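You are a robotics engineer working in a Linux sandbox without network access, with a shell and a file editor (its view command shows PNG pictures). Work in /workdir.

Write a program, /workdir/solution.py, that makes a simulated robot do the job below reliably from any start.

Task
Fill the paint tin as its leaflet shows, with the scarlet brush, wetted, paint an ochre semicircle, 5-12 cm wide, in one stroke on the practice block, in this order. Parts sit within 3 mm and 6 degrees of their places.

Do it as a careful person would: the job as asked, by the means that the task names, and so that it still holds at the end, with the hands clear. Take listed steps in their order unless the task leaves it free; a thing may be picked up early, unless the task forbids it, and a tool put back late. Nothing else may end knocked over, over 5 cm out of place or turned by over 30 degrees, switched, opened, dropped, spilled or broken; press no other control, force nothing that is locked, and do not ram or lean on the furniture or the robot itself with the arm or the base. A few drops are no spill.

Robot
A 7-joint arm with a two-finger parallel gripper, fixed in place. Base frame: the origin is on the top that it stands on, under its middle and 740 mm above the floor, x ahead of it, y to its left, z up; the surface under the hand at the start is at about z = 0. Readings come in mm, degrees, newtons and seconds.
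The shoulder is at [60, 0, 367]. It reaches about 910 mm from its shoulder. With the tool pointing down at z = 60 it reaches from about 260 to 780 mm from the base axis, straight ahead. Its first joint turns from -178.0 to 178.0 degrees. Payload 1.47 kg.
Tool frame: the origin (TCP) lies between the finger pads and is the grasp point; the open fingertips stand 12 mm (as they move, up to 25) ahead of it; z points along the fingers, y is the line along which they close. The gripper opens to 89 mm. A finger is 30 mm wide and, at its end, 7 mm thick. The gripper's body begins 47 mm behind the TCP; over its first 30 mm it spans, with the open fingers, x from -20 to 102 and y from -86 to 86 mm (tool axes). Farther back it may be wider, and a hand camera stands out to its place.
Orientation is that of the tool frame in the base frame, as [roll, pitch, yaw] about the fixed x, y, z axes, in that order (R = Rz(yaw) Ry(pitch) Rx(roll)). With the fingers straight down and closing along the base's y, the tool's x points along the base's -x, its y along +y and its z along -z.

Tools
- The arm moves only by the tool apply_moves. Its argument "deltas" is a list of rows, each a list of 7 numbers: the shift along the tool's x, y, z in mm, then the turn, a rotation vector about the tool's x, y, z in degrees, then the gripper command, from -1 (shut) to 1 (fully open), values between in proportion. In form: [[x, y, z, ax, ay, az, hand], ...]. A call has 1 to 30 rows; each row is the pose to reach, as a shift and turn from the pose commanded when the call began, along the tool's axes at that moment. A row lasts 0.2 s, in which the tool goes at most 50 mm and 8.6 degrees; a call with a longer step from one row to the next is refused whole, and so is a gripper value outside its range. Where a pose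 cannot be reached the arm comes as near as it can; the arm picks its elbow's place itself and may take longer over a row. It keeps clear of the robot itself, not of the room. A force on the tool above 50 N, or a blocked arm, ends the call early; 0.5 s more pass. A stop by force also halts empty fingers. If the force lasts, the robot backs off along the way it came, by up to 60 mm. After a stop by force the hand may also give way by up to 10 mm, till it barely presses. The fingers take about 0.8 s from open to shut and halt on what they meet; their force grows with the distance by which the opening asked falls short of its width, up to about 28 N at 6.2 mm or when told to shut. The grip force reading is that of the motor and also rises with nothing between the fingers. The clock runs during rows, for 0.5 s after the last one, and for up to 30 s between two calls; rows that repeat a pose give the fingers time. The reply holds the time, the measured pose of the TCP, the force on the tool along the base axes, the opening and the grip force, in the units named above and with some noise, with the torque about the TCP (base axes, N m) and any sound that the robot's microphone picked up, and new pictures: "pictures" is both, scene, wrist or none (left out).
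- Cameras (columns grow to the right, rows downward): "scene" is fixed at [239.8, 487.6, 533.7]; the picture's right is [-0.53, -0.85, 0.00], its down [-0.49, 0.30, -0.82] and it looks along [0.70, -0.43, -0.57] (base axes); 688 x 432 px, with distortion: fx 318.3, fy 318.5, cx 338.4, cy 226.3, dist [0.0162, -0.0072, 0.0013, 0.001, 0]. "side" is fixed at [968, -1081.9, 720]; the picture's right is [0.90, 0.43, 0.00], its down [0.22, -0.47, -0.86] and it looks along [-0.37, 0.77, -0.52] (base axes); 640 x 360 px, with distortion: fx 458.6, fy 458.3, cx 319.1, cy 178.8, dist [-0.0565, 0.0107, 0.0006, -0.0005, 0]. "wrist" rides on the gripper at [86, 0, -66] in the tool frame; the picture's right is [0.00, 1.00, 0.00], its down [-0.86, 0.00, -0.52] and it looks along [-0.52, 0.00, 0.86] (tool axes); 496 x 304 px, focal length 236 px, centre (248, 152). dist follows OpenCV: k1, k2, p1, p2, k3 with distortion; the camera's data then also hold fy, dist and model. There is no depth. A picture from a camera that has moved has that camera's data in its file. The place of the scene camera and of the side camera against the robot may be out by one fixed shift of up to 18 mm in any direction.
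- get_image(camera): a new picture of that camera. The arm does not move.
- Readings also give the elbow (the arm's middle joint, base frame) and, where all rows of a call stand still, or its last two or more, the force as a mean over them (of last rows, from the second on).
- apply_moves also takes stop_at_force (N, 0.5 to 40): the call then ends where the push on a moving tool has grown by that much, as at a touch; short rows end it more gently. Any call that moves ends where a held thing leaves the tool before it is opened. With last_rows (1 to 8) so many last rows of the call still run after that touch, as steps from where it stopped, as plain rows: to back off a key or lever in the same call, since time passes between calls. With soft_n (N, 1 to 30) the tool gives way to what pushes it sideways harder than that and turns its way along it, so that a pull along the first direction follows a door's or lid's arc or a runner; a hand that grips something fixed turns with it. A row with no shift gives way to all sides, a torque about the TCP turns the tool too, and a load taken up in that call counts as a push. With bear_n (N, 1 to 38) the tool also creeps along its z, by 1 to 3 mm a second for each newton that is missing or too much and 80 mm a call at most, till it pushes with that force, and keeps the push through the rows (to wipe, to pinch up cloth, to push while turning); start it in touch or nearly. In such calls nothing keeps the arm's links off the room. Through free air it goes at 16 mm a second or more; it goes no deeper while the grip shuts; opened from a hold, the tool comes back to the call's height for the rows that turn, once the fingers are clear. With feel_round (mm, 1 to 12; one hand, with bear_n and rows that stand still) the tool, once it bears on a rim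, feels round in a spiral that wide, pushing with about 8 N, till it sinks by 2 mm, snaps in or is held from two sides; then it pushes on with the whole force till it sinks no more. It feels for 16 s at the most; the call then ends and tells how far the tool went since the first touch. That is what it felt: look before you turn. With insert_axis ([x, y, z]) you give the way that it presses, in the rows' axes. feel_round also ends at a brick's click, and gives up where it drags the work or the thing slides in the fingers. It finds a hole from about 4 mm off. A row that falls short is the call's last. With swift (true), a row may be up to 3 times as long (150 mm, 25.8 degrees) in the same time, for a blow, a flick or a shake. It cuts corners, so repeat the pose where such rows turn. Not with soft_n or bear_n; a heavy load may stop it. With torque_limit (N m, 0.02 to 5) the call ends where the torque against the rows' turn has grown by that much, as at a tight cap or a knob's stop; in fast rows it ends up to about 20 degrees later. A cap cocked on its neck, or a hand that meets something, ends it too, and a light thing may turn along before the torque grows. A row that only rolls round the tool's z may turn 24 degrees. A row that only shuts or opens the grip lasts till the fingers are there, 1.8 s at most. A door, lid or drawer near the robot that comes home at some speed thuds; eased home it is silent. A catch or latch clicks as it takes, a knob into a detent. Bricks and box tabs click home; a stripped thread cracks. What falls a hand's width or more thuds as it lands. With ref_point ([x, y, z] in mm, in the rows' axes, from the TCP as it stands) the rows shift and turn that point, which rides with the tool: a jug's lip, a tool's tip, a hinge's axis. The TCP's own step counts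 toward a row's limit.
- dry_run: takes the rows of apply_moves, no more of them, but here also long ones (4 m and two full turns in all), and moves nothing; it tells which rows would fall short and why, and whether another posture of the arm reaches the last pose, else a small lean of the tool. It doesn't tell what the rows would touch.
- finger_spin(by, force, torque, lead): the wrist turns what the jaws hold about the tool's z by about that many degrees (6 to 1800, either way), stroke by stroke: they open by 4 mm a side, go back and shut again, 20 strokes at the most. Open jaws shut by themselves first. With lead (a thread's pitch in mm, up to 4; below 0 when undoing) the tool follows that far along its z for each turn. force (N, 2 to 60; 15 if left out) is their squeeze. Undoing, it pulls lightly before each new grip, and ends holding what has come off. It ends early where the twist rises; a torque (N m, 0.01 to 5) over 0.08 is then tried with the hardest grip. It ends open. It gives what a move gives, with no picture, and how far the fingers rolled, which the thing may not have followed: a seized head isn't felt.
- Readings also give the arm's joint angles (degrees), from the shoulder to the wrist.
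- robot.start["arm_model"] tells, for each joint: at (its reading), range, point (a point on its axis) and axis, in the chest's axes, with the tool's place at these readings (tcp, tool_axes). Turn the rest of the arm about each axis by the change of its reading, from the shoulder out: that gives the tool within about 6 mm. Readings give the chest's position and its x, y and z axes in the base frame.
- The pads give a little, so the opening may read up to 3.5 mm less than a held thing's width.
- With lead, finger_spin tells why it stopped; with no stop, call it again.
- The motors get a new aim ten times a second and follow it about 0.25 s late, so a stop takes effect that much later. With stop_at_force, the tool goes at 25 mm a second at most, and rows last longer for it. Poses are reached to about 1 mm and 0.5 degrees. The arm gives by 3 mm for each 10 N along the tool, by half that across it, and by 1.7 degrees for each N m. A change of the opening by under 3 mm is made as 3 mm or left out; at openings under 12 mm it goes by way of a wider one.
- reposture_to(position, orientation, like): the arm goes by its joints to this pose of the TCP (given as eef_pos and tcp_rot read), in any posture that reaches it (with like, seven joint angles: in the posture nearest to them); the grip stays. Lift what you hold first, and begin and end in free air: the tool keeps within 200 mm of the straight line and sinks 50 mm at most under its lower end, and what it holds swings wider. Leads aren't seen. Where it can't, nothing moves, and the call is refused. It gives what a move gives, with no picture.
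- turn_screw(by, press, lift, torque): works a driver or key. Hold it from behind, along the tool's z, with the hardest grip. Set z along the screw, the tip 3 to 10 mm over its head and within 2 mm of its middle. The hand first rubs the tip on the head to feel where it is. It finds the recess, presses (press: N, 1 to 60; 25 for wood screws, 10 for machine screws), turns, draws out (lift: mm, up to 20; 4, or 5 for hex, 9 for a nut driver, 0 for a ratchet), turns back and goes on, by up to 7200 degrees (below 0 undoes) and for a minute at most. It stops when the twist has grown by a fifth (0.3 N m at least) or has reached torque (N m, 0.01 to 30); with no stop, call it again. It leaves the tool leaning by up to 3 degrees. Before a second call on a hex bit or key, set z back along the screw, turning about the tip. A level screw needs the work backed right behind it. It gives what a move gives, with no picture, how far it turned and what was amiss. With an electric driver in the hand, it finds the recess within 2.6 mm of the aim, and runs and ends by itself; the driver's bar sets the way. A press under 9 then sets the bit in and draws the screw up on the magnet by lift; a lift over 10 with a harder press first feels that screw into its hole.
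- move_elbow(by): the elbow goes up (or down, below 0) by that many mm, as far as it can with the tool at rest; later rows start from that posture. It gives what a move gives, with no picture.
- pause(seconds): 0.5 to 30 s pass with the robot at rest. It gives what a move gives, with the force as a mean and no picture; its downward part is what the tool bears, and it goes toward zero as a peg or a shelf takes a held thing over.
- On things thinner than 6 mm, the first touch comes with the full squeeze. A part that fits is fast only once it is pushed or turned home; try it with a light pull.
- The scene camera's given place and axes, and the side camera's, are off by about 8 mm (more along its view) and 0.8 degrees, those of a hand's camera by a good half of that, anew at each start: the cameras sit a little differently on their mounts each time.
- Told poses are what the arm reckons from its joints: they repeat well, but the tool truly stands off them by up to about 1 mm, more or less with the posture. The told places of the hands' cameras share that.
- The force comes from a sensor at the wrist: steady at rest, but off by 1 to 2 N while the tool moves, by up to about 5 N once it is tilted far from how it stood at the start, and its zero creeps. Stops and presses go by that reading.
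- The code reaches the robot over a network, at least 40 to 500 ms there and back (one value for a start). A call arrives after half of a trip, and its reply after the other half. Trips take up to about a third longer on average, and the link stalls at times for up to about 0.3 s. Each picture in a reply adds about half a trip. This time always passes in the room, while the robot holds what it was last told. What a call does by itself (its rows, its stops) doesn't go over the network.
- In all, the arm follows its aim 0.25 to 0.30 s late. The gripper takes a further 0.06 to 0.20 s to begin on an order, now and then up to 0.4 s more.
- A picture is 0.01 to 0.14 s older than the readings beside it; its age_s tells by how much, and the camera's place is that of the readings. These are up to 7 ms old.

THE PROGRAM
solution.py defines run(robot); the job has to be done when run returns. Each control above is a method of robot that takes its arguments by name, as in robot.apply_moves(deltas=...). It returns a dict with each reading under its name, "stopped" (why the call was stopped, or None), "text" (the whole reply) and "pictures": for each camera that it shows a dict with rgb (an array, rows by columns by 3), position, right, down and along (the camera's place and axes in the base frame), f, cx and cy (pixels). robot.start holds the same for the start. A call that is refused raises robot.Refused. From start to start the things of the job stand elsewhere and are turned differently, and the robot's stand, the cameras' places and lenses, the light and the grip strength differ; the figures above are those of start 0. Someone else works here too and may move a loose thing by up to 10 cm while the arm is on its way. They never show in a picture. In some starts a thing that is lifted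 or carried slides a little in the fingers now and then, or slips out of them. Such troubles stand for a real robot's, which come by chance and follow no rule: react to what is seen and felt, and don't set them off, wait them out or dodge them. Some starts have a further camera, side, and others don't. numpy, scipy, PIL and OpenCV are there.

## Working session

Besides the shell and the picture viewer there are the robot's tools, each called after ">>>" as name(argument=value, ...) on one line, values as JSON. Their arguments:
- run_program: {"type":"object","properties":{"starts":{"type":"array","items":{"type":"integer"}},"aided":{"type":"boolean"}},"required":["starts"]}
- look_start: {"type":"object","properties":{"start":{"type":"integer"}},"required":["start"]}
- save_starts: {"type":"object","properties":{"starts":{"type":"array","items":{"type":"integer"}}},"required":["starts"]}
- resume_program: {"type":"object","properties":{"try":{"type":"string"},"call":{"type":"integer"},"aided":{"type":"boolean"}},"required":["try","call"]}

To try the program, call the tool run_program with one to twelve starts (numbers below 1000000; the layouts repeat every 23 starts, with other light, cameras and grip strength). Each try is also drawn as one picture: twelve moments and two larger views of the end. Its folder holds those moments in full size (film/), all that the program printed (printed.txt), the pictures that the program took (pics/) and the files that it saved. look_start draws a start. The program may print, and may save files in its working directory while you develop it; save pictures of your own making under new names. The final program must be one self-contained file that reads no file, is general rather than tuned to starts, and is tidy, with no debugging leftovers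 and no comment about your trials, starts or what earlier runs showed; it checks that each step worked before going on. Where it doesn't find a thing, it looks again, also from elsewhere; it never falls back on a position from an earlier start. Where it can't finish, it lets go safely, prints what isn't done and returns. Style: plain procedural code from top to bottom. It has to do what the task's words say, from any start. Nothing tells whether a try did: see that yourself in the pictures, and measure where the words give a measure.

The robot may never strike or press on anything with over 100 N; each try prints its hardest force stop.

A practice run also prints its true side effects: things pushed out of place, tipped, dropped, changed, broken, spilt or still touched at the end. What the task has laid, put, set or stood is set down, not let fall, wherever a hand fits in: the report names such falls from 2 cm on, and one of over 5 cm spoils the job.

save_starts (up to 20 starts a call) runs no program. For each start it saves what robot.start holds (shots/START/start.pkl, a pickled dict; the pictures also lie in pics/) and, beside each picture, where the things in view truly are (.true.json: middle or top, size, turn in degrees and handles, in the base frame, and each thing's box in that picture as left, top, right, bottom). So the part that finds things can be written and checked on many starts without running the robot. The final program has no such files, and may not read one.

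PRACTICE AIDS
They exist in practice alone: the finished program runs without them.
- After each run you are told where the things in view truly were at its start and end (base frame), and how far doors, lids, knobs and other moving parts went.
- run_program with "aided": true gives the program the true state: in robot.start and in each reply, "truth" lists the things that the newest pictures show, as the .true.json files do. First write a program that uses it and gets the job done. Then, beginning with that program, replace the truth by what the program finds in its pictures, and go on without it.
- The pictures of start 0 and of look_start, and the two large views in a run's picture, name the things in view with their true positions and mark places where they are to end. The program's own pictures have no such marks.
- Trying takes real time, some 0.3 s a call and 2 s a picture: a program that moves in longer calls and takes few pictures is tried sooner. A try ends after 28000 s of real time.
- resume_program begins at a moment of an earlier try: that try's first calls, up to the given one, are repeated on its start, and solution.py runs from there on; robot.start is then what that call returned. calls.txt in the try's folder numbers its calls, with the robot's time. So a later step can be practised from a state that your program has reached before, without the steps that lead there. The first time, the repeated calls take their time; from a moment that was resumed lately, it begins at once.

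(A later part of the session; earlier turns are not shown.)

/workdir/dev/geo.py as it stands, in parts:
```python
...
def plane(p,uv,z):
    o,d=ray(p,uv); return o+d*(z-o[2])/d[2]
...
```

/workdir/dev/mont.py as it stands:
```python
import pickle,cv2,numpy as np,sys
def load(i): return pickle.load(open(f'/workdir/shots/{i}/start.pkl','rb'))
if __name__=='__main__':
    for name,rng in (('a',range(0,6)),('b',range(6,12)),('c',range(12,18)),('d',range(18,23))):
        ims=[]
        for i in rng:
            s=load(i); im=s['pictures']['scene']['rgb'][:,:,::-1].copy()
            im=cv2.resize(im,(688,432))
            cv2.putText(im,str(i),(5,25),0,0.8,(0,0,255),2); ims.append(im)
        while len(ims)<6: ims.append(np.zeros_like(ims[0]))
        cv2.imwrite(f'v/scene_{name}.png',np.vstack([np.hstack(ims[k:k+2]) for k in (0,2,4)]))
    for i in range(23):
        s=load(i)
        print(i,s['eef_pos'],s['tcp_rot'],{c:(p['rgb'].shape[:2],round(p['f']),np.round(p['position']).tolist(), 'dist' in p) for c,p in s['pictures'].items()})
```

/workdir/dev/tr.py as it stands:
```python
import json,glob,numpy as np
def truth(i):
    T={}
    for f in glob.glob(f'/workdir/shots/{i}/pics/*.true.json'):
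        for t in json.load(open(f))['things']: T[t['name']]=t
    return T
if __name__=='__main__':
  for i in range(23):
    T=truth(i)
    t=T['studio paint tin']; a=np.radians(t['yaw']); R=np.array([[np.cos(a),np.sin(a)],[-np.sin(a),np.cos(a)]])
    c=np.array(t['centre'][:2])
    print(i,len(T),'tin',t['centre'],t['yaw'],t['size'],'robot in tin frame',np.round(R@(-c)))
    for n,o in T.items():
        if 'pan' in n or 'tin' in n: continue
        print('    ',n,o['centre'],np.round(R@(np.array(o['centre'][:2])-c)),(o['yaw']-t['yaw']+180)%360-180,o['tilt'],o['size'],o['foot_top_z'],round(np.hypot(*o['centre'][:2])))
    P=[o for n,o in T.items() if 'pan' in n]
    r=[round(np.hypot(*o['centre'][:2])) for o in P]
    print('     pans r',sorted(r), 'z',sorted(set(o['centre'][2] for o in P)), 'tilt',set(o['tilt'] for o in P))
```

View /workdir/v/a.png

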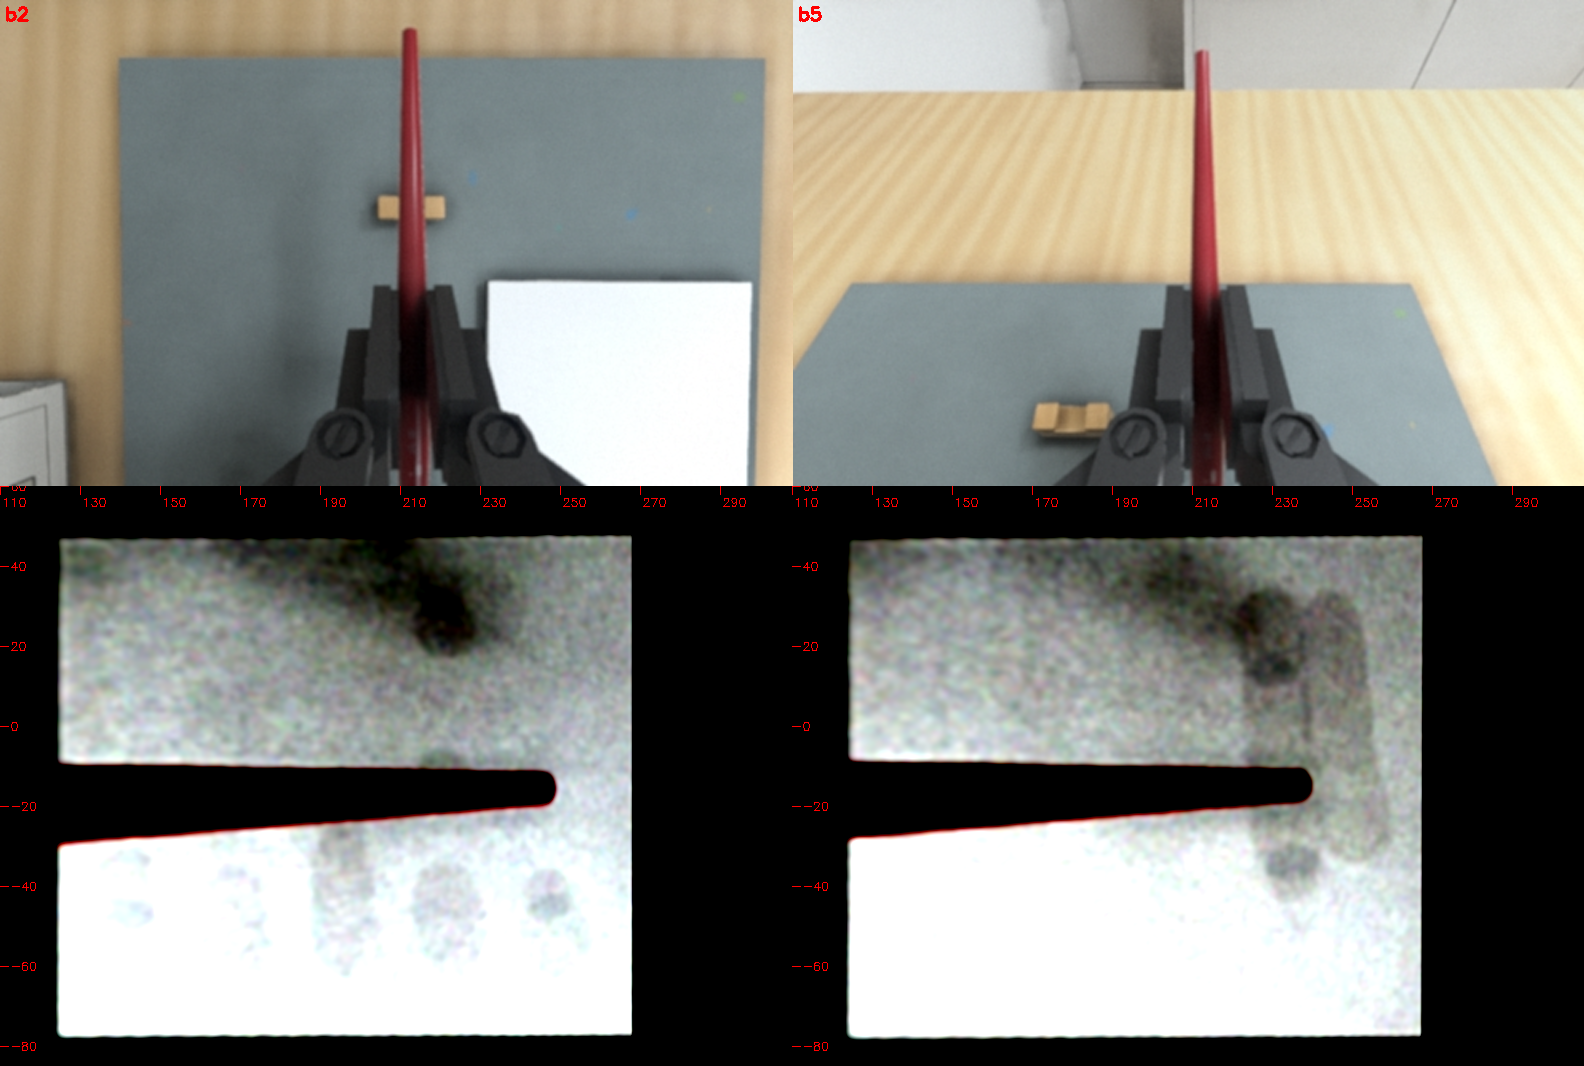

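```bash
cd /workdir
mkdir -p dev/p; cat > dev/p/a_head.py <<'E'
"""Fill the paint tin as its leaflet shows, then paint an ochre semicircle on the practice block.

Lengths are in mm and angles in degrees. A pose is a pair (position, rotation matrix) in the base
frame. The tin's own frame has x along the rows of wells and y towards the open lid.
"""
import itertools

import cv2
import numpy as np
from scipy.ndimage import gaussian_filter1d
from scipy.optimize import least_squares, linear_sum_assignment
from scipy.spatial.transform import Rotation

# The leaflet's order: the row by the hinge from left to right, then the front row, then the tube.
NAMES = ["lemon yellow", "yellow ochre", "orange", "cadmium red", "rose", "violet",
         "cobalt blue", "turquoise", "sap green", "burnt umber", "lamp black", "chinese white"]
COLOURS = np.array([[235, 215, 30], [190, 140, 45], [238, 110, 20], [210, 35, 30], [225, 90, 160],
                    [95, 45, 150], [35, 70, 185], [25, 150, 155], [60, 135, 35], [100, 58, 35],
                    [35, 35, 38], [235, 235, 228]], float)
OCHRE, WHITE = 1, 11

# Sizes of the things. Heights count from the table top.
MAT_TOP, TRAY_TOP, WELL_FLOOR, CHART_TOP, PAPER_TOP, CUP_TOP = 12.0, 21.0, 16.0, 14.0, 20.0, 62.0
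TRAY = np.array([79.15, 60.05])
WELLS = np.array([[-59.5 + 23.8 * i, y] for y in (36.0, -10.0) for i in range(6)])
SWATCHES = np.array([[-59.7 + 23.9 * i, y, CHART_TOP] for y in (160.2, 105.0) for i in range(6)])
GROOVE = np.array([0.0, -46.5])
PAN = np.array([9.5, 15.0, 5.5])
BLOCK = np.array([85.0, 62.5])
CUP_RADIUS = 32.0

# The hand: its camera, and how far the fingertips stand ahead of the TCP at each opening.
CAMERA_AT = np.array([86.0, 0.0, -66.0])
CAMERA_AXES = Rotation.from_matrix([[0, -0.8557, -0.5175], [1, 0, 0], [0, -0.5175, 0.8557]]).as_matrix()
TIP_GAPS, TIP_AHEAD = [0, 9, 19, 30, 40, 50, 70, 89], [24.5, 25.2, 25.3, 25.0, 24.1, 22.9, 19.0, 12.0]
UP = np.array([0.0, 0.0, 1.0])

S = {}


class Trouble(Exception):
    """A step did not work out; the caller may look again and retry."""


# ---------------------------------------------------------------- geometry

def turn(axis, degrees):
    return cv2.Rodrigues(np.asarray(axis, float) * np.radians(degrees))[0]


def about_x(degrees):
    return turn([1, 0, 0], degrees)


def about_y(degrees):
    return turn([0, 1, 0], degrees)


def about_z(degrees):
    return turn([0, 0, 1], degrees)


def rotation_vector(R):
    return Rotation.from_matrix(R).as_rotvec(degrees=True)


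def unit(v):
    return np.asarray(v, float) / np.linalg.norm(v)


def wrap(degrees, period=360):
    return (degrees + period / 2) % period - period / 2


def heading(v):
    return float(np.degrees(np.arctan2(v[1], v[0])))


def hand_down(yaw, tilt=0.0):
    """Fingers down with the camera on the side that yaw points to; a positive tilt lifts the camera."""
    return about_z(yaw) @ np.diag([1.0, -1.0, -1.0]) @ about_y(tilt)


def flat_pose(x, y, yaw, z=0.0):
    return np.array([x, y, z], float), about_z(yaw)


def to_base(pose, points):
    return np.asarray(points, float) @ pose[1].T + pose[0]


def to_local(pose, points):
    return (np.asarray(points, float) - pose[0]) @ pose[1]


def grid_points(*axes):
    return np.array(list(itertools.product(*axes)), float)


def tip_ahead(gap):
    return float(np.interp(gap, TIP_GAPS, TIP_AHEAD))


E
cat > dev/p/b_arm.py <<'E'
# ---------------------------------------------------------------- arm model

def learn_arm(start):
    model, chest = start["arm_model"], np.array(start["chest position"])
    S["arm"] = {"at": np.array(model["at"]), "range": np.array(model["range"]),
                "point": np.array(model["point"]) + chest,
                "axis": np.array([unit(a) for a in model["axis"]]),
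                "tcp": np.array(model["tcp"]) + chest,
                "tool": Rotation.from_matrix(np.array(model["tool_axes"]).T).as_matrix()}
    S["shoulder"] = S["arm"]["point"][1]


def forward(q):
    """The tool's position and rotation, and each joint's point and axis."""
    arm, R, t = S["arm"], np.eye(3), np.zeros(3)
    points, axes = np.empty((7, 3)), np.empty((7, 3))
    for i in range(7):
        points[i], axes[i] = R @ arm["point"][i] + t, R @ arm["axis"][i]
        R = R @ turn(arm["axis"][i], q[i] - arm["at"][i])
        t = points[i] - R @ arm["point"][i]
    return R @ arm["tcp"] + t, R @ arm["tool"], points, axes


def solve_near(p, R, seed, tidy=False):
    """Joint angles for a pose, from a seed; tidy also brings the elbow over the arm's plane."""
    q, weight = np.array(seed, float), np.array([0, 0, 1, 0, 0.25, 0, 0])
    for step in range(45):
        here, axes_now, points, axes = forward(q)
        error = np.r_[p - here, 200 * cv2.Rodrigues(R @ axes_now.T)[0].ravel()]
        miss = np.linalg.norm(error)
        if miss < 0.2 and (not tidy or step > 10):
            return q
        if step > 20 and miss > 15:
            return None
        J = np.r_[np.cross(axes, here - points).T, 200 * axes.T]
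        change = np.degrees(J.T @ np.linalg.solve(J @ J.T + 16 * np.eye(6), error))
        if tidy and step < 14:
            null = np.linalg.svd(J)[2][-1]
            change -= null * np.clip(0.7 * (null @ (weight * q)) / (null @ (weight * null) + 0.02), -10, 10)
        q += change * min(1.0, 25 / max(np.abs(change).max(), 1e-9))
    return None


def within_limits(q, margin=4.0):
    low, high = S["arm"]["range"].T
    return q is not None and np.all(q > low + margin) and np.all(q < high - margin) and q[3] > 28


def postures(p, R):
    """The elbow-up postures that reach a pose, the plainest first."""
    wrist = p - 247 * R[:, 2] - S["shoulder"]
    if np.linalg.norm(wrist) > 715:
        return []
    found = []
    seeds = [(0, 30)] if R[2, 2] < -0.9 else [(0, 0), (90, 60), (-90, 60)]
    for fifth, sixth in seeds:
        q = np.array([heading(wrist), 25, 0, 120, fifth, sixth, 0.0])
        M = forward(q)[1].T @ R
        q[6] = np.degrees(np.arctan2(M[1, 0] - M[0, 1], M[0, 0] + M[1, 1]))
        q = solve_near(p, R, q, tidy=True)
        if q is not None:
            q[::2] = wrap(q[::2])
            if within_limits(q) and abs(q[2]) < 60 and all(np.abs(q - k).max() > 15 for k in found):
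                found.append(q)
    return sorted(found, key=awkwardness)


def awkwardness(q):
    return (0.3 * abs(q[2]) + 0.15 * abs(q[4]) + max(0, 55 - q[3]) + 2 * max(0, q[3] - 170)
            + max(0, abs(q[6]) - 150) + max(0, abs(q[4]) - 150) + max(0, -q[5] - 75))


# ---------------------------------------------------------------- obstacles

def add_box(name, pose, half, margin=1.0):
    S["boxes"][name] = (np.array(pose[0], float), np.array(pose[1], float), np.array(half, float), margin)
    S["packed"] = {}


def drop_box(name):
    S["boxes"].pop(name, None)
    S["packed"] = {}


def box_between(name, frame, low, high, margin=1.0):
    low, high = np.array(low, float), np.array(high, float)
    add_box(name, (to_base(frame, (low + high) / 2), frame[1]), (high - low) / 2, margin)


def room_around(balls, ignore=()):
    """The least free distance between balls (x, y, z, radius) and the known obstacles."""
    key = tuple(ignore)
    if key not in S["packed"]:
        kept = [box for name, box in S["boxes"].items() if name not in ignore]
        S["packed"][key] = [np.array(column) for column in zip(*kept)]
    centre, axes, half, margin = S["packed"][key]
    over = np.abs((balls[None, :, :3] - centre[:, None]) @ axes) - half[:, None]
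    distance = np.linalg.norm(np.maximum(over, 0), axis=2) + np.minimum(over.max(axis=2), 0)
    return float((distance - balls[:, 3] - margin[:, None]).min())


def hand_balls(gap):
    """Balls in the tool frame that cover the hand at an opening."""
    key = round(gap)
    if key not in S["hands"]:
        tip, half = tip_ahead(key), key / 2
        side = [[x, half + y, tip - z, 0] for x in (-15, -7.5, 0, 7.5, 15)
                for y, z in ((0, 0), (7, 0), (0, 7), (7, 7), (0, 16), (13, 16), (13, 30), (0, 30))]
        side += [[x, half + 8, tip - 48, 12] for x in (-8, 8)]
        side += [[0, half * 0.85 + 26, tip - 60, 13], [0, half * 0.72 + 43, tip - 78, 14]]
        side += [[x, y, -49, 3] for x in (-23, 23) for y in (0, 25, 49)]
        side += [[0, 26, -74, 29], [0, 22, -106, 35], [0, 16, -136, 40]]
        middle = [[91, 0, -83, 24], [60, 0, -108, 14], [-42, 0, -102, 30],
                  [0, 0, -172, 52], [0, 0, -215, 46], [0, 0, -255, 48]]
        S["hands"][key] = np.r_[side, np.array(side) * [1, -1, 1, 1], middle]
    return S["hands"][key]


def hand_room(p, R, gap, ignore=(), load=None):
    balls = hand_balls(gap) if load is None else np.r_[hand_balls(gap), load]
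    return room_around(np.c_[balls[:, :3] @ R.T + p, balls[:, 3]], ignore)


def arm_room(points):
    along = np.linspace(0, 1, 5)[:, None]
    return room_around(np.c_[points[5] + along * (points[3] - points[5]), [68, 78, 72, 72, 80]], ("column",))


def posture_room(q, gap, ignore=(), load=None):
    p, R, points, _ = forward(q)
    return min(hand_room(p, R, gap, ignore, load), arm_room(points))


def posture_for(p, R, gap, ignore=(), load=None, room=0.0):
    """A posture for the pose in which hand and arm are free, or None."""
    if hand_room(p, R, gap, ignore, load) >= room:
        for q in postures(p, R):
            if arm_room(forward(q)[2]) >= 0:
                return q
    return None


def follow_poses(q, poses, gap, ignore=(), load=None, room=0.0):
    """The posture after passing through the poses from q, or None if one is blocked or out of reach."""
    for p, R in poses:
        q = solve_near(p, R, q)
        if not within_limits(q, 2) or posture_room(q, gap, ignore, load) < room:
            return None
    return q


def stand_obstacles():
    base = flat_pose(0, 0, 0)
    box_between("table", base, [-2000, -2000, -100], [2000, 2000, 0])
    box_between("stand", base, [-145, -140, 68], [145, 228, 102], 4)
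    box_between("foot", base, [-100, -100, 0], [100, 110, 70], 4)
    box_between("column", base, [-15, -75, 100], [135, 75, 470], 8)


# ---------------------------------------------------------------- moving

def command(name, **arguments):
    try:
        reply = getattr(S["robot"], name)(**arguments)
    except S["robot"].Refused as refusal:
        raise Trouble(f"{name} was refused: {refusal}")
    S["now"] = reply
    return reply


def tool_pose():
    now = S["now"]
    return np.array(now["eef_pos"], float), Rotation.from_euler("xyz", now["tcp_rot"], degrees=True).as_matrix()


def joints():
    return np.array(S["now"]["joint angles"], float)


def opening():
    return float(S["now"]["finger_gap"])


def run_rows(poses, **options):
    """One call through the poses; tells whether something stopped it."""
    here, axes = tool_pose()
    rows = [[float(v) for v in (*(axes.T @ (p - here)), *rotation_vector(axes.T @ R), S["grip"])]
            for p, R in poses]
    return bool(command("apply_moves", deltas=rows, **options)["stopped"])


def move_to(p, R=None, step=30.0, **options):
    """Move straight to a pose; tells whether something stopped the move."""
    while True:
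        here, axes = tool_pose()
        spin = rotation_vector(axes.T @ (axes if R is None else R))
        count = int(max(1, np.ceil(np.linalg.norm(p - here) / step), np.ceil(np.linalg.norm(spin) / 7)))
        parts = [i / count for i in range(1, min(count, 29) + 1)]
        poses = [(here + (p - here) * t, axes @ turn(spin, t)) for t in parts + parts[-1:]]
        stopped = run_rows(poses, **options)
        if stopped or count <= 29:
            return stopped


def move_by(shift, step=30.0, **options):
    return move_to(tool_pose()[0] + shift, None, step, **options)


def set_opening(gap):
    S["grip"] = float(np.clip(gap / 44.5 - 1, -1, 1))
    run_rows([tool_pose()] * 2)


def way_is_free(route, gap, load):
    """Whether the straight joint moves through the postures keep off all obstacles."""
    first, last = (posture_room(q, gap, (), load) for q in (route[0], route[-1]))
    start, end = forward(route[0])[0], forward(route[-1])[0]
    for a, b in zip(route, route[1:]):
        count = int(np.ceil(np.abs((b - a) * [3, 3, 2, 2, 1, 1, 0.5]).max() / 4)) + 1
        for t in np.arange(1, count + 1) / count:
            q = a + t * (b - a)
            p = forward(q)[0]
            need = min(7, first - 1 + 0.1 * np.linalg.norm(p - start), last - 1 + 0.1 * np.linalg.norm(p - end))
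            if posture_room(q, gap, (), load) < need:
                return False
    return True


def plan_way(begin, goal, gap, load):
    """Postures from begin to goal, over the lowest of several arches that is free."""
    start, end = forward(begin)[0], forward(goal)[0]
    count = int(np.ceil(np.abs((goal - begin) * [1 / 30, 1 / 25, 1 / 45, 1 / 40, 1 / 60, 1 / 45, 1 / 400]).max()))
    for lift, pull in ((0, 0), (20, 0), (45, 0), (45, 70), (90, 0), (90, 90), (160, 60), (160, 170), (240, 220)):
        parts = [i / count for i in range(1, count)]
        route = [begin]
        for t in ([0] + parts + [1] if lift else parts):
            q = begin + t * (goal - begin)
            p, R = forward(q)[:2]
            outward = (p - S["shoulder"]) * [1, 1, 0]
            p = p - unit(outward) * np.clip(np.linalg.norm(outward) - 330, 0, pull)
            p[2] = start[2] + t * (end[2] - start[2]) + lift
            route.append(solve_near(p, R, q))
        route.append(goal)
        if all(within_limits(q, 1) for q in route[1:]) and way_is_free(route, gap, load):
            return route[1:]
    return None


def travel(goal):
    """Go through free air to a posture, with whatever is held."""
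    begin, gap, load = joints(), opening(), S["load"]
    route = plan_way(begin, goal, gap, load)
    if route is None:
        middle = np.array([(begin[0] + goal[0]) / 2, 0, 0, 130, 0, 50, (begin[6] + goal[6]) / 2])
        legs = plan_way(begin, middle, gap, load), plan_way(middle, goal, gap, load)
        if None in legs:
            raise Trouble("no free way")
        route = legs[0] + legs[1]
    for q in route:
        p, R = forward(q)[:2]
        reply = command("reposture_to", position=p.tolist(), like=q.tolist(),
                        orientation=Rotation.from_matrix(R).as_euler("xyz", degrees=True).tolist())
        if reply["stopped"]:
            raise Trouble(f"stopped on the way: {reply['stopped']}")


def effort(q):
    return awkwardness(q) + 0.12 * np.abs((q - joints()) * [1, 1, 1, 1, 1, 1, 0.6]).max()


E
cat > dev/p/c_cam.py <<'E'
# ---------------------------------------------------------------- cameras

def make_view(picture):
    axes = Rotation.from_matrix(np.c_[picture["right"], picture["down"], picture["along"]]).as_matrix()
    rgb = np.asarray(picture["rgb"], np.uint8)
    focal = np.array([picture["f"], picture.get("fy", picture["f"])], float)
    centre = np.array([picture["cx"], picture["cy"]], float) - 0.5
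    if picture.get("dist") is not None:
        lens = np.array([[focal[0], 0, centre[0]], [0, focal[1], centre[1]], [0, 0, 1]])
        rgb = cv2.undistort(rgb, lens, np.array(picture["dist"], float))
    told = np.array(picture["position"], float), axes
    return {"rgb": rgb.astype(np.float32), "told": told, "pose": told, "focal": focal, "centre": centre,
            "hidden": np.zeros(rgb.shape[:2], np.uint8)}


def mounted(told, mount):
    return to_base(told, mount[:3]), told[1] @ turn(mount[3:], 1)


def hand_view(picture, tool, gap):
    """A wrist picture with the camera's true place, and a mask of what the fingers hide."""
    view = make_view(picture)
    view["pose"], view["tool"] = mounted(view["told"], S["mount"]), tool
    tip, half = tip_ahead(gap), gap / 2
    parts = [grid_points((-15, 15), (half, half + 7), (tip, tip - 16)),
             grid_points((-15, 15), (half, half + 13), (tip - 16, tip - 45)),
             np.r_[grid_points((-18, 18), (half - 1, half + 18), (tip - 37, tip - 60)),
                   grid_points((-10, 10), (half * 0.72 + 56,), (tip - 70,))]]
    for part, side in itertools.product(parts, (1, -1)):
        outline = project(view, to_base(tool, part * [1, side, 1]))
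        cv2.fillConvexPoly(view["hidden"], cv2.convexHull(np.round(outline).astype(np.int32)), 1)
    reach = 5 if S["mount"].any() else 29
    view["hidden"] = cv2.dilate(view["hidden"], np.ones((reach, reach), np.uint8))
    return view


def look():
    picture = S["robot"].get_image(camera="wrist")["pictures"]["wrist"]
    return hand_view(picture, tool_pose(), opening())


def project(view, points, pose=None):
    local = to_local(pose or view["pose"], points)
    return local[..., :2] / np.maximum(local[..., 2:], 1.0) * view["focal"] + view["centre"]


def sight_line(view, pixel):
    flat = (np.asarray(pixel, float) - view["centre"]) / view["focal"]
    return np.concatenate([flat, np.ones_like(flat[..., :1])], axis=-1) @ view["pose"][1].T


def on_level(view, pixel, z):
    origin, line = view["pose"][0], sight_line(view, pixel)
    return origin + line * (z - origin[2]) / line[..., 2:]


def sample(image, pixels, outside=0):
    """An image's values at pixel positions (an array of any shape whose last axis is column, row)."""
    flat = pixels.reshape(-1, 2).astype(np.float32)
    count = len(flat)
    flat = np.r_[flat, np.zeros((-count % 1024, 2), np.float32)].reshape(-1, 1024, 2)
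    values = cv2.remap(image, flat, None, cv2.INTER_LINEAR, borderValue=(outside,) * 4)
    return values.reshape(-1, *image.shape[2:])[:count].reshape(pixels.shape[:-1] + image.shape[2:])


def seen_at(view, points):
    """The colours at points in space, and where they are in the picture and not hidden."""
    pixels = project(view, points)
    return sample(view["rgb"], pixels), sample(view["hidden"] * np.float32(1), pixels, 1) < 0.01


def level_grid(frame, low, high, z, pitch):
    x, y = np.meshgrid(np.arange(low[0], high[0] + 1e-6, pitch), np.arange(low[1], high[1] + 1e-6, pitch))
    return to_base(frame, np.dstack([x, y, np.full_like(x, z)]))


def look_posture(target, distance, slant=None, aside=0.0):
    """A posture that has the target in the clear part of the picture, seen along about the given direction."""
    slant = -UP if slant is None else unit(slant)
    outward = heading(target - S["shoulder"])
    options = []
    for yaw, tilt in itertools.product(range(-180, 180, 20), (-15, 0, 15, 30, 45, 60)):
        R = hand_down(outward + yaw, tilt)
        line = R @ CAMERA_AXES @ unit([0, -0.08 + aside, 1])
        off = np.degrees(np.arccos(np.clip(line @ slant, -1, 1)))
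        options.append((off + 0.25 * abs(tilt), target - distance * line - R @ CAMERA_AT, R))
    best = (np.inf, None)
    for cost, p, R in sorted(options, key=lambda option: option[0]):
        if cost > best[0] - 8:
            break
        q = posture_for(p, R, opening(), load=S["load"], room=12)
        if q is not None and not stand_hides(p + R @ CAMERA_AT, target):
            best = min(best, (cost + 0.5 * effort(q), q), key=lambda option: option[0])
    return best[1]


def stand_hides(eye, target):
    centre, _, half, _ = S["boxes"]["stand"]
    line = target + np.linspace(0, 1, 25)[:, None] * (eye - target)
    return bool(np.any(np.all(np.abs(line - centre) < half + [6, 6, 4], axis=1)))


def look_at(target, distance, slant=None, aside=0.0):
    for farther in (0, 40, 90, 160):
        q = look_posture(np.asarray(target, float), distance + farther, slant, aside)
        if q is not None:
            travel(q)
            return look()
    raise Trouble("no place to look from")


def contrasts(rgb):
    red, green, blue = rgb[..., 0], rgb[..., 1], rgb[..., 2]
    return np.stack([(red + green + blue) / 3, red - green, 0.8 * ((red + green) / 2 - blue)], axis=-1)


def best_matches(view, draw, frame, reach, z, pitch, yaws, count=1):
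    """Where a flat drawing fits the picture best: a list of (score, pose), best first.

    draw(x, y) gives the drawing's colours at points of its own frame, with NaN outside it.
    """
    size = np.arange(-160, 160.1, pitch)
    x, y = np.meshgrid(size, size)
    points = level_grid(frame, (-reach - 160,) * 2, (reach + 160,) * 2, z, pitch)
    rgb, visible = seen_at(view, points)
    if not visible.any():
        return []
    rgb[~visible] = np.median(rgb[visible], axis=0)
    image = contrasts(rgb).astype(np.float32)
    scores = []
    for yaw in yaws:
        c, s = np.cos(np.radians(yaw)), np.sin(np.radians(yaw))
        drawing = contrasts(draw(c * x + s * y, c * y - s * x))
        inside = np.isfinite(drawing[..., 0]).astype(np.float32)
        drawing = np.nan_to_num(drawing - np.nanmean(drawing, axis=(0, 1))).astype(np.float32)
        sums = [cv2.matchTemplate(image[..., k], inside, cv2.TM_CCORR) for k in range(3)]
        spread = cv2.matchTemplate((image ** 2).sum(axis=2), inside, cv2.TM_CCORR)
        spread = np.maximum(spread - sum(v ** 2 for v in sums) / inside.sum(), 0) + 150 * inside.sum()
        scores.append(cv2.matchTemplate(image, drawing, cv2.TM_CCORR) / np.sqrt(spread * (drawing ** 2).sum()))
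    scores, found = np.array(scores), []
    for _ in range(count):
        k, row, column = np.unravel_index(scores.argmax(), scores.shape)
        place = to_base(frame, [column * pitch - reach, row * pitch - reach, 0]) * [1, 1, 0]
        found.append((float(scores[k, row, column]), (place, frame[1] @ about_z(yaws[k]))))
        near = int(80 / pitch)
        scores[:, max(0, row - near):row + near, max(0, column - near):column + near] = -1
    return found


def find_edges(view, points, normals, reach, strength=12.0):
    """Search across each point for the step from bright to dark: (found, pixel, normal in the picture)."""
    steps = np.arange(-reach - 1.5, reach + 1.51, 0.15)
    lines = points[:, None] + normals[:, None] * steps[:, None]
    rgb, visible = seen_at(view, lines)
    fall = -gaussian_filter1d(rgb.mean(axis=2), 3, axis=1, order=1) / 0.15
    fall[:, :8] = fall[:, -8:] = 0
    pixel = project(view, lines[np.arange(len(points)), fall.argmax(axis=1)])
    along = project(view, points + np.cross(normals, UP)) - project(view, points)
    across = np.c_[-along[:, 1], along[:, 0]] / np.linalg.norm(along, axis=1, keepdims=True)
    return visible.all(axis=1) & (fall.max(axis=1) > strength), pixel, across


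def rectangle_outline(half, z, count=22):
    points, normals = [], []
    for axis, side in itertools.product((0, 1), (-1, 1)):
        for t in np.linspace(-0.9, 0.9, count):
            normal = np.eye(3)[axis] * side
            points.append(normal * half[axis] + np.eye(3)[1 - axis] * half[1 - axis] * t + UP * z)
            normals.append(normal)
    return np.array(points), np.array(normals)


# ---------------------------------------------------------------- the tin

def draw_tin(x, y):
    """The open tin from above, about the middle of its hinge, with the pans that are in it."""
    y = y + 62
    rgb = np.full(x.shape + (3,), np.nan)

    def paint(cx, cy, half_x, half_y, colour):
        rgb[(np.abs(x - cx) < half_x) & (np.abs(y - cy) < half_y)] = colour

    paint(0, 62, 94, 136, (105, 115, 115))
    paint(0, 62, 82, 125, (35, 38, 50))
    paint(0, 0, *TRAY, (235, 235, 232))
    paint(0, 124, 75, 56, (215, 215, 205))
    paint(*GROOVE, 52, 6, (175, 175, 172))
    for i in range(12):
        paint(*SWATCHES[i, :2], 9, 16, COLOURS[i])
        paint(*WELLS[i], 9, 14, COLOURS[i] if i in S["seated"] else (190, 190, 187))
    return rgb


def match_tin(view, frame, reach, pitch, yaws, count=1):
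    found = best_matches(view, draw_tin, frame, reach, 18, pitch, yaws, count)
    return [(score, (to_base(pose, [0, -62, 0]), pose[1])) for score, pose in found]


def tin_marks(view, tin, reach):
    """The tray's edges and the middles of the lid's colour patches, as found in a picture."""
    points, normals = rectangle_outline(TRAY, TRAY_TOP)
    found, pixel, across = find_edges(view, to_base(tin, points), normals @ tin[1].T, reach)
    marks = [(points[found], pixel[found], across[found])]
    for swatch in SWATCHES[:WHITE]:
        patch = level_grid(tin, swatch[:2] - [11.5, 19], swatch[:2] + [11.5, 19], CHART_TOP, 0.5)
        rgb, visible = seen_at(view, patch)
        pale = rgb.min(axis=2)
        high, low = np.percentile(pale, (92, 55))
        if visible.all() and high - low > 25:
            weight = np.clip(2 * (high - pale) / (high - low) - 0.5, 0, 1)[..., None]
            middle = project(view, (patch * weight).sum(axis=(0, 1)) / weight.sum())
            marks.append(([swatch] * 2, [middle] * 2, 1.5 * np.eye(2)))
    return [np.concatenate(column) for column in zip(*marks)]


def mark_errors(view, marks, pose, camera=None):
    points, pixel, across = marks
    return ((project(view, to_base(pose, points), camera) - pixel) * across).sum(axis=1)


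def fit_flat(view, pose, find_marks, reaches, height_play):
    """Refine a level pose on one picture: (pose, marks), or None where too little of it fits."""
    x = np.array([*pose[0][:2], heading(pose[1][:, 0]), 0.0])
    for reach in reaches:
        marks = find_marks(view, flat_pose(*x), reach)
        if len(marks[0]) < 20:
            return None
        fit = least_squares(lambda v: np.r_[mark_errors(view, marks, flat_pose(*v)), v[3] / height_play],
                            x, loss="cauchy", f_scale=max(0.5, reach / 5))
        x = fit.x
    good = np.abs(mark_errors(view, marks, flat_pose(*x))) < 1.2
    grip_on_pose = np.linalg.eigvalsh(fit.jac[:, :3].T @ fit.jac[:, :3])[0]
    if good.sum() < 20 or good.mean() < 0.7 or grip_on_pose < 2:
        return None
    return flat_pose(*x), [column[good] for column in marks]


def tin_in_view(view, guess, reach=40, yaws=range(-12, 13, 4)):
    hinge = to_base(guess, [0, 62, 0]) * [1, 1, 0], guess[1]
    for score, pose in match_tin(view, hinge, reach, 2.5, list(yaws)):
        if score > 0.45:
            return fit_flat(view, pose, tin_marks, (7, 4, 2, 2), 0.5 if S["mount"].any() else 20)
    return None


def set_tin(pose):
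    S["tin"] = pose
    box_between("tin", flat_pose(*pose[0][:2], heading(pose[1][:, 0])), [-81, -62, 0], [81, 188, TRAY_TOP], 0.3)
    for i in S["seated"]:
        add_box(f"well {i}", (to_base(pose, [*WELLS[i], WELL_FLOOR + PAN[2]]), pose[1]), PAN, 0.3)


def guess_tin(views):
    """Likely places of the tin from pictures taken far off, best first."""
    found = []
    for view in views:
        found += match_tin(view, flat_pose(150, 100, 0), 750, 6, list(range(0, 360, 8)), 2)
    found = [(score, pose) for score, pose in found if 200 < np.linalg.norm(pose[0]) < 850]
    support = [sum(s for s, other in found if np.linalg.norm(other[0] - pose[0]) < 50) + score
               for score, pose in found if score > 0.4]
    poses = [pose for score, pose in found if score > 0.4]
    return [poses[k] for k in np.argsort(support)[::-1]]


def find_tin():
    """Look for the tin with the hand's camera, first where the start's pictures suggest."""
    pictures = S["robot"].start["pictures"]
    views = [hand_view(p, tool_pose(), opening()) if name == "wrist" else make_view(p)
             for name, p in pictures.items()]
    bearing = heading(tool_pose()[0] - S["shoulder"])
    bearings = [heading(pose[0] - S["shoulder"]) for pose in guess_tin(views)[:2]]
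    for bearing in bearings + [bearing + k for k in (0, 45, -45, 90, -90)]:
        p = S["shoulder"] * [1, 1, 0] + about_z(bearing) @ [370, 0, 300]
        q = posture_for(p, hand_down(bearing, 35), opening())
        if q is None:
            continue
        travel(q)
        view = look()
        for guess in guess_tin([view]):
            fit = tin_in_view(view, guess)
            if fit is not None:
                return fit[0]
    raise Trouble("the paint tin was not found")


def calibrate(tin):
    """Work out how the hand's camera sits on its mount, from pictures of the tin from all round."""
    shots = []
    for yaw, tilt, distance in ((-90, 20, 260), (0, 0, 210), (90, 25, 220), (180, 0, 210), (-90, -5, 190),
                                (45, 25, 250), (135, 25, 250), (-30, 25, 230), (-150, 25, 230)):
        R = hand_down(heading(tin[1][:, 0]) + yaw, tilt)
        p = to_base(tin, [0, 40, 18]) - R @ (CAMERA_AT + distance * CAMERA_AXES @ unit([0, -0.15, 1]))
        q = posture_for(p, R, opening(), room=15)
        if q is not None and len(shots) < 6:
            shots.append(q)
    fits = []
    for q in sorted(shots, key=lambda q: q[6]):
        travel(q)
        view = look()
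        fit = tin_in_view(view, tin)
        if fit is not None:
            fits.append((view, fit[1]))
    if len(fits) < 4:
        raise Trouble("too few clear pictures of the tin")

    def errors(x):
        seen = [mark_errors(view, marks, flat_pose(*x[6:]), mounted(view["told"], x[:6])) for view, marks in fits]
        return np.concatenate(seen + [x[:3] / 10, x[3:6], x[9:] * 2])

    fit = least_squares(errors, [0] * 6 + [*tin[0][:2], heading(tin[1][:, 0]), 0], loss="soft_l1", f_scale=0.5)
    if np.sqrt(np.mean(fit.fun ** 2)) > 0.9:
        raise Trouble("the pictures of the tin do not agree")
    S["mount"] = fit.x[:6]
    return flat_pose(*fit.x[6:])


E
cat > dev/p/z_collect.py <<'E'
import pickle
def begin(robot):
    S.update(robot=robot, now=robot.start, grip=1.0, load=None, boxes={}, packed={}, hands={}, mount=np.zeros(6), seated=set())
    learn_arm(robot.start); stand_obstacles()
def bench_obstacles(b):
    box_between("mat", b, [-408,-88,0],[398,230,MAT_TOP])
    box_between("wall", b, [-2000,470,0],[2000,600,2000],10)
    box_between("shelf", b, [-2000,80,640],[2000,600,900],10)
    R=b[1]@about_x(-26)
    add_box("leaflet",(to_base(b,[0,268,0])+R@[0,60,160],R),[240,60,170],3)
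    box_between("cup", b, [115,105,0],[185,175,CUP_TOP],3)
    box_between("low", b, [-600,-400,0],[600,260,35],1)
def run(robot):
    np.set_printoptions(suppress=True,precision=2,linewidth=150)
    begin(robot); import time; t0=time.time()
    T={t['name']:t for t in robot.start['truth']}
    tin=find_tin(); print('tin',tin[0],heading(tin[1][:,0]))
    bench_obstacles(tin); set_tin(tin)
    tin=calibrate(tin); print('cal',tin[0],heading(tin[1][:,0]),S['mount'])
    D={'tin':tin,'mount':S['mount'],'survey':[],'close':[]}
    def keep(v):
        r=robot.get_image(camera='wrist') if 0 else S['now']
        for t in r.get('truth') or []: T[t['name']]=t
        v=dict(v); v['rgb']=v['rgb'].astype('u1'); v['truth']=dict(T); return v
    for x,y in ((270,-130),(270,110),(0,190),(-160,170),(-330,130),(-330,-90),(-280,-240),(-120,-40),(-40,-200)):
        try: D['survey'].append(keep(look_at(to_base(tin,[x,y,10]),290)))
        except Trouble as e: print(x,y,e)
    names=[n for n,t in T.items() if 'pan' in n and (t['tilt'] or 'white' in n or 'black' in n or 'ochre' in n)]
    for n in names+['travel brush tube','scarlet brush']:
        c=np.array(T[n]['centre']); out=heading(c-S['shoulder']); vs=[]
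        for a in ((None,0,120,240) if 'pan' in n else (None,)):
            try: vs.append(keep(look_at(c,160 if 'pan' in n else 190,None if a is None else about_z(out+a)@[0.6,0,-1])))
            except Trouble as e: print(n,a,e)
        D['close'].append((n,vs))
    D['cup']=[keep(look_at(to_base(tin,[150,140,50]),190,s)) for s in (None,tin[1]@[0,.4,-1])]
    pickle.dump(D,open('data.pkl','wb')); print('real',round(time.time()-t0))
E
cat > dev/off.py <<'E'
import sys,glob,pickle,time
sys.path.insert(0,'/workdir/dev')
for f in sorted(glob.glob('/workdir/dev/p/[a-y]_*.py')): exec(compile(open(f).read(),f,'exec'))
from mont import load
from tr import truth
np.set_printoptions(suppress=True,precision=2,linewidth=170)
def offline(i):
    s=load(i); S.clear(); S.update(now=s, grip=1.0, load=None, boxes={}, packed={}, hands={}, mount=np.zeros(6), seated=set(), pans=[])
    learn_arm(s); stand_obstacles(); return s
E
python3 - <<'E'
exec(open('dev/off.py').read())
for i in range(23):
    s=offline(i); t0=time.time(); t=truth(i)['studio paint tin']; o=''
    for n,p in s['pictures'].items():
        v=hand_view(p,tool_pose(),opening()) if n=='wrist' else make_view(p)
        m=match_tin(v, flat_pose(150, 100, 0), 750, 6, list(range(0, 360, 8)), 2)
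        o+=f" {n} {m[0][0]:.2f} {m[1][0]:.2f} e{np.linalg.norm(m[0][1][0][:2]-t['centre'][:2]):.0f} a{wrap(heading(m[0][1][1][:,0])-t['yaw']):.0f} |"
    print(i,o,round(time.time()-t0,1))
E
```

```text
0  scene 0.65 0.37 e14 a-3 | wrist 0.62 0.34 e12 a-3 | side 0.69 0.36 e36 a-3 | 3.0
1  scene 0.72 0.38 e39 a0 | wrist 0.54 0.30 e7 a0 | side 0.83 0.37 e4 a0 | 2.9
2  scene 0.65 0.36 e47 a0 | wrist 0.69 0.38 e10 a0 | side 0.81 0.37 e12 a0 | 2.9
3  scene 0.82 0.38 e8 a2 | wrist 0.43 0.31 e11 a2 | side 0.76 0.38 e13 a2 | 2.9
4  scene 0.57 0.36 e40 a-5 | wrist 0.75 0.39 e9 a3 | side 0.80 0.33 e24 a3 | 2.9
5  scene 0.64 0.37 e22 a-6 | wrist 0.72 0.36 e6 a2 | side 0.81 0.36 e9 a2 | 2.9
6  scene 0.71 0.36 e9 a-2 | wrist 0.76 0.32 e5 a-2 | side 0.68 0.38 e10 a6 | 2.9
7  scene 0.70 0.37 e36 a0 | wrist 0.36 0.32 e7 a0 | side 0.76 0.36 e23 a0 | 2.9
8  scene 0.65 0.37 e12 a0 | wrist 0.72 0.35 e4 a0 | side 0.69 0.38 e16 a0 | 2.8
9  scene 0.67 0.36 e15 a2 | wrist 0.75 0.33 e3 a2 | side 0.82 0.35 e3 a2 | 2.7
10  scene 0.72 0.37 e11 a0 | wrist 0.55 0.33 e5 a0 | side 0.72 0.38 e17 a0 | 2.7
11  scene 0.68 0.38 e19 a-1 | wrist 0.72 0.30 e8 a-1 | side 0.71 0.40 e14 a-1 | 2.8
12  scene 0.66 0.37 e15 a-3 | wrist 0.49 0.35 e4 a-3 | side 0.71 0.36 e27 a-3 | 2.8
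13  scene 0.85 0.33 e3 a2 | wrist 0.51 0.32 e11 a2 | side 0.78 0.39 e9 a2 | 2.8
14  scene 0.77 0.39 e15 a2 | wrist 0.68 0.32 e10 a2 | side 0.78 0.36 e23 a2 | 2.8
15  scene 0.78 0.35 e21 a1 | wrist 0.68 0.25 e11 a1 | side 0.68 0.37 e8 a1 | 2.8
16  scene 0.65 0.34 e26 a-6 | wrist 0.35 0.31 e3 a2 | side 0.72 0.39 e6 a2 | 2.8
17  scene 0.65 0.35 e29 a5 | wrist 0.67 0.35 e9 a-3 | side 0.77 0.36 e12 a-3 | 2.8
18  scene 0.77 0.36 e10 a0 | wrist 0.68 0.34 e6 a0 | side 0.75 0.36 e14 a0 | 2.7
19  scene 0.78 0.36 e5 a4 | wrist 0.52 0.29 e12 a4 | side 0.75 0.35 e13 a4 | 2.7
20  scene 0.76 0.40 e24 a-1 | wrist 0.74 0.30 e4 a-1 | side 0.69 0.37 e13 a-1 | 2.8
21  scene 0.81 0.38 e30 a2 | wrist 0.63 0.31 e5 a2 | side 0.78 0.34 e14 a2 | 2.8
22  scene 0.70 0.37 e37 a0 | wrist 0.63 0.33 e7 a0 | side 0.81 0.37 e4 a0 | 2.7
```

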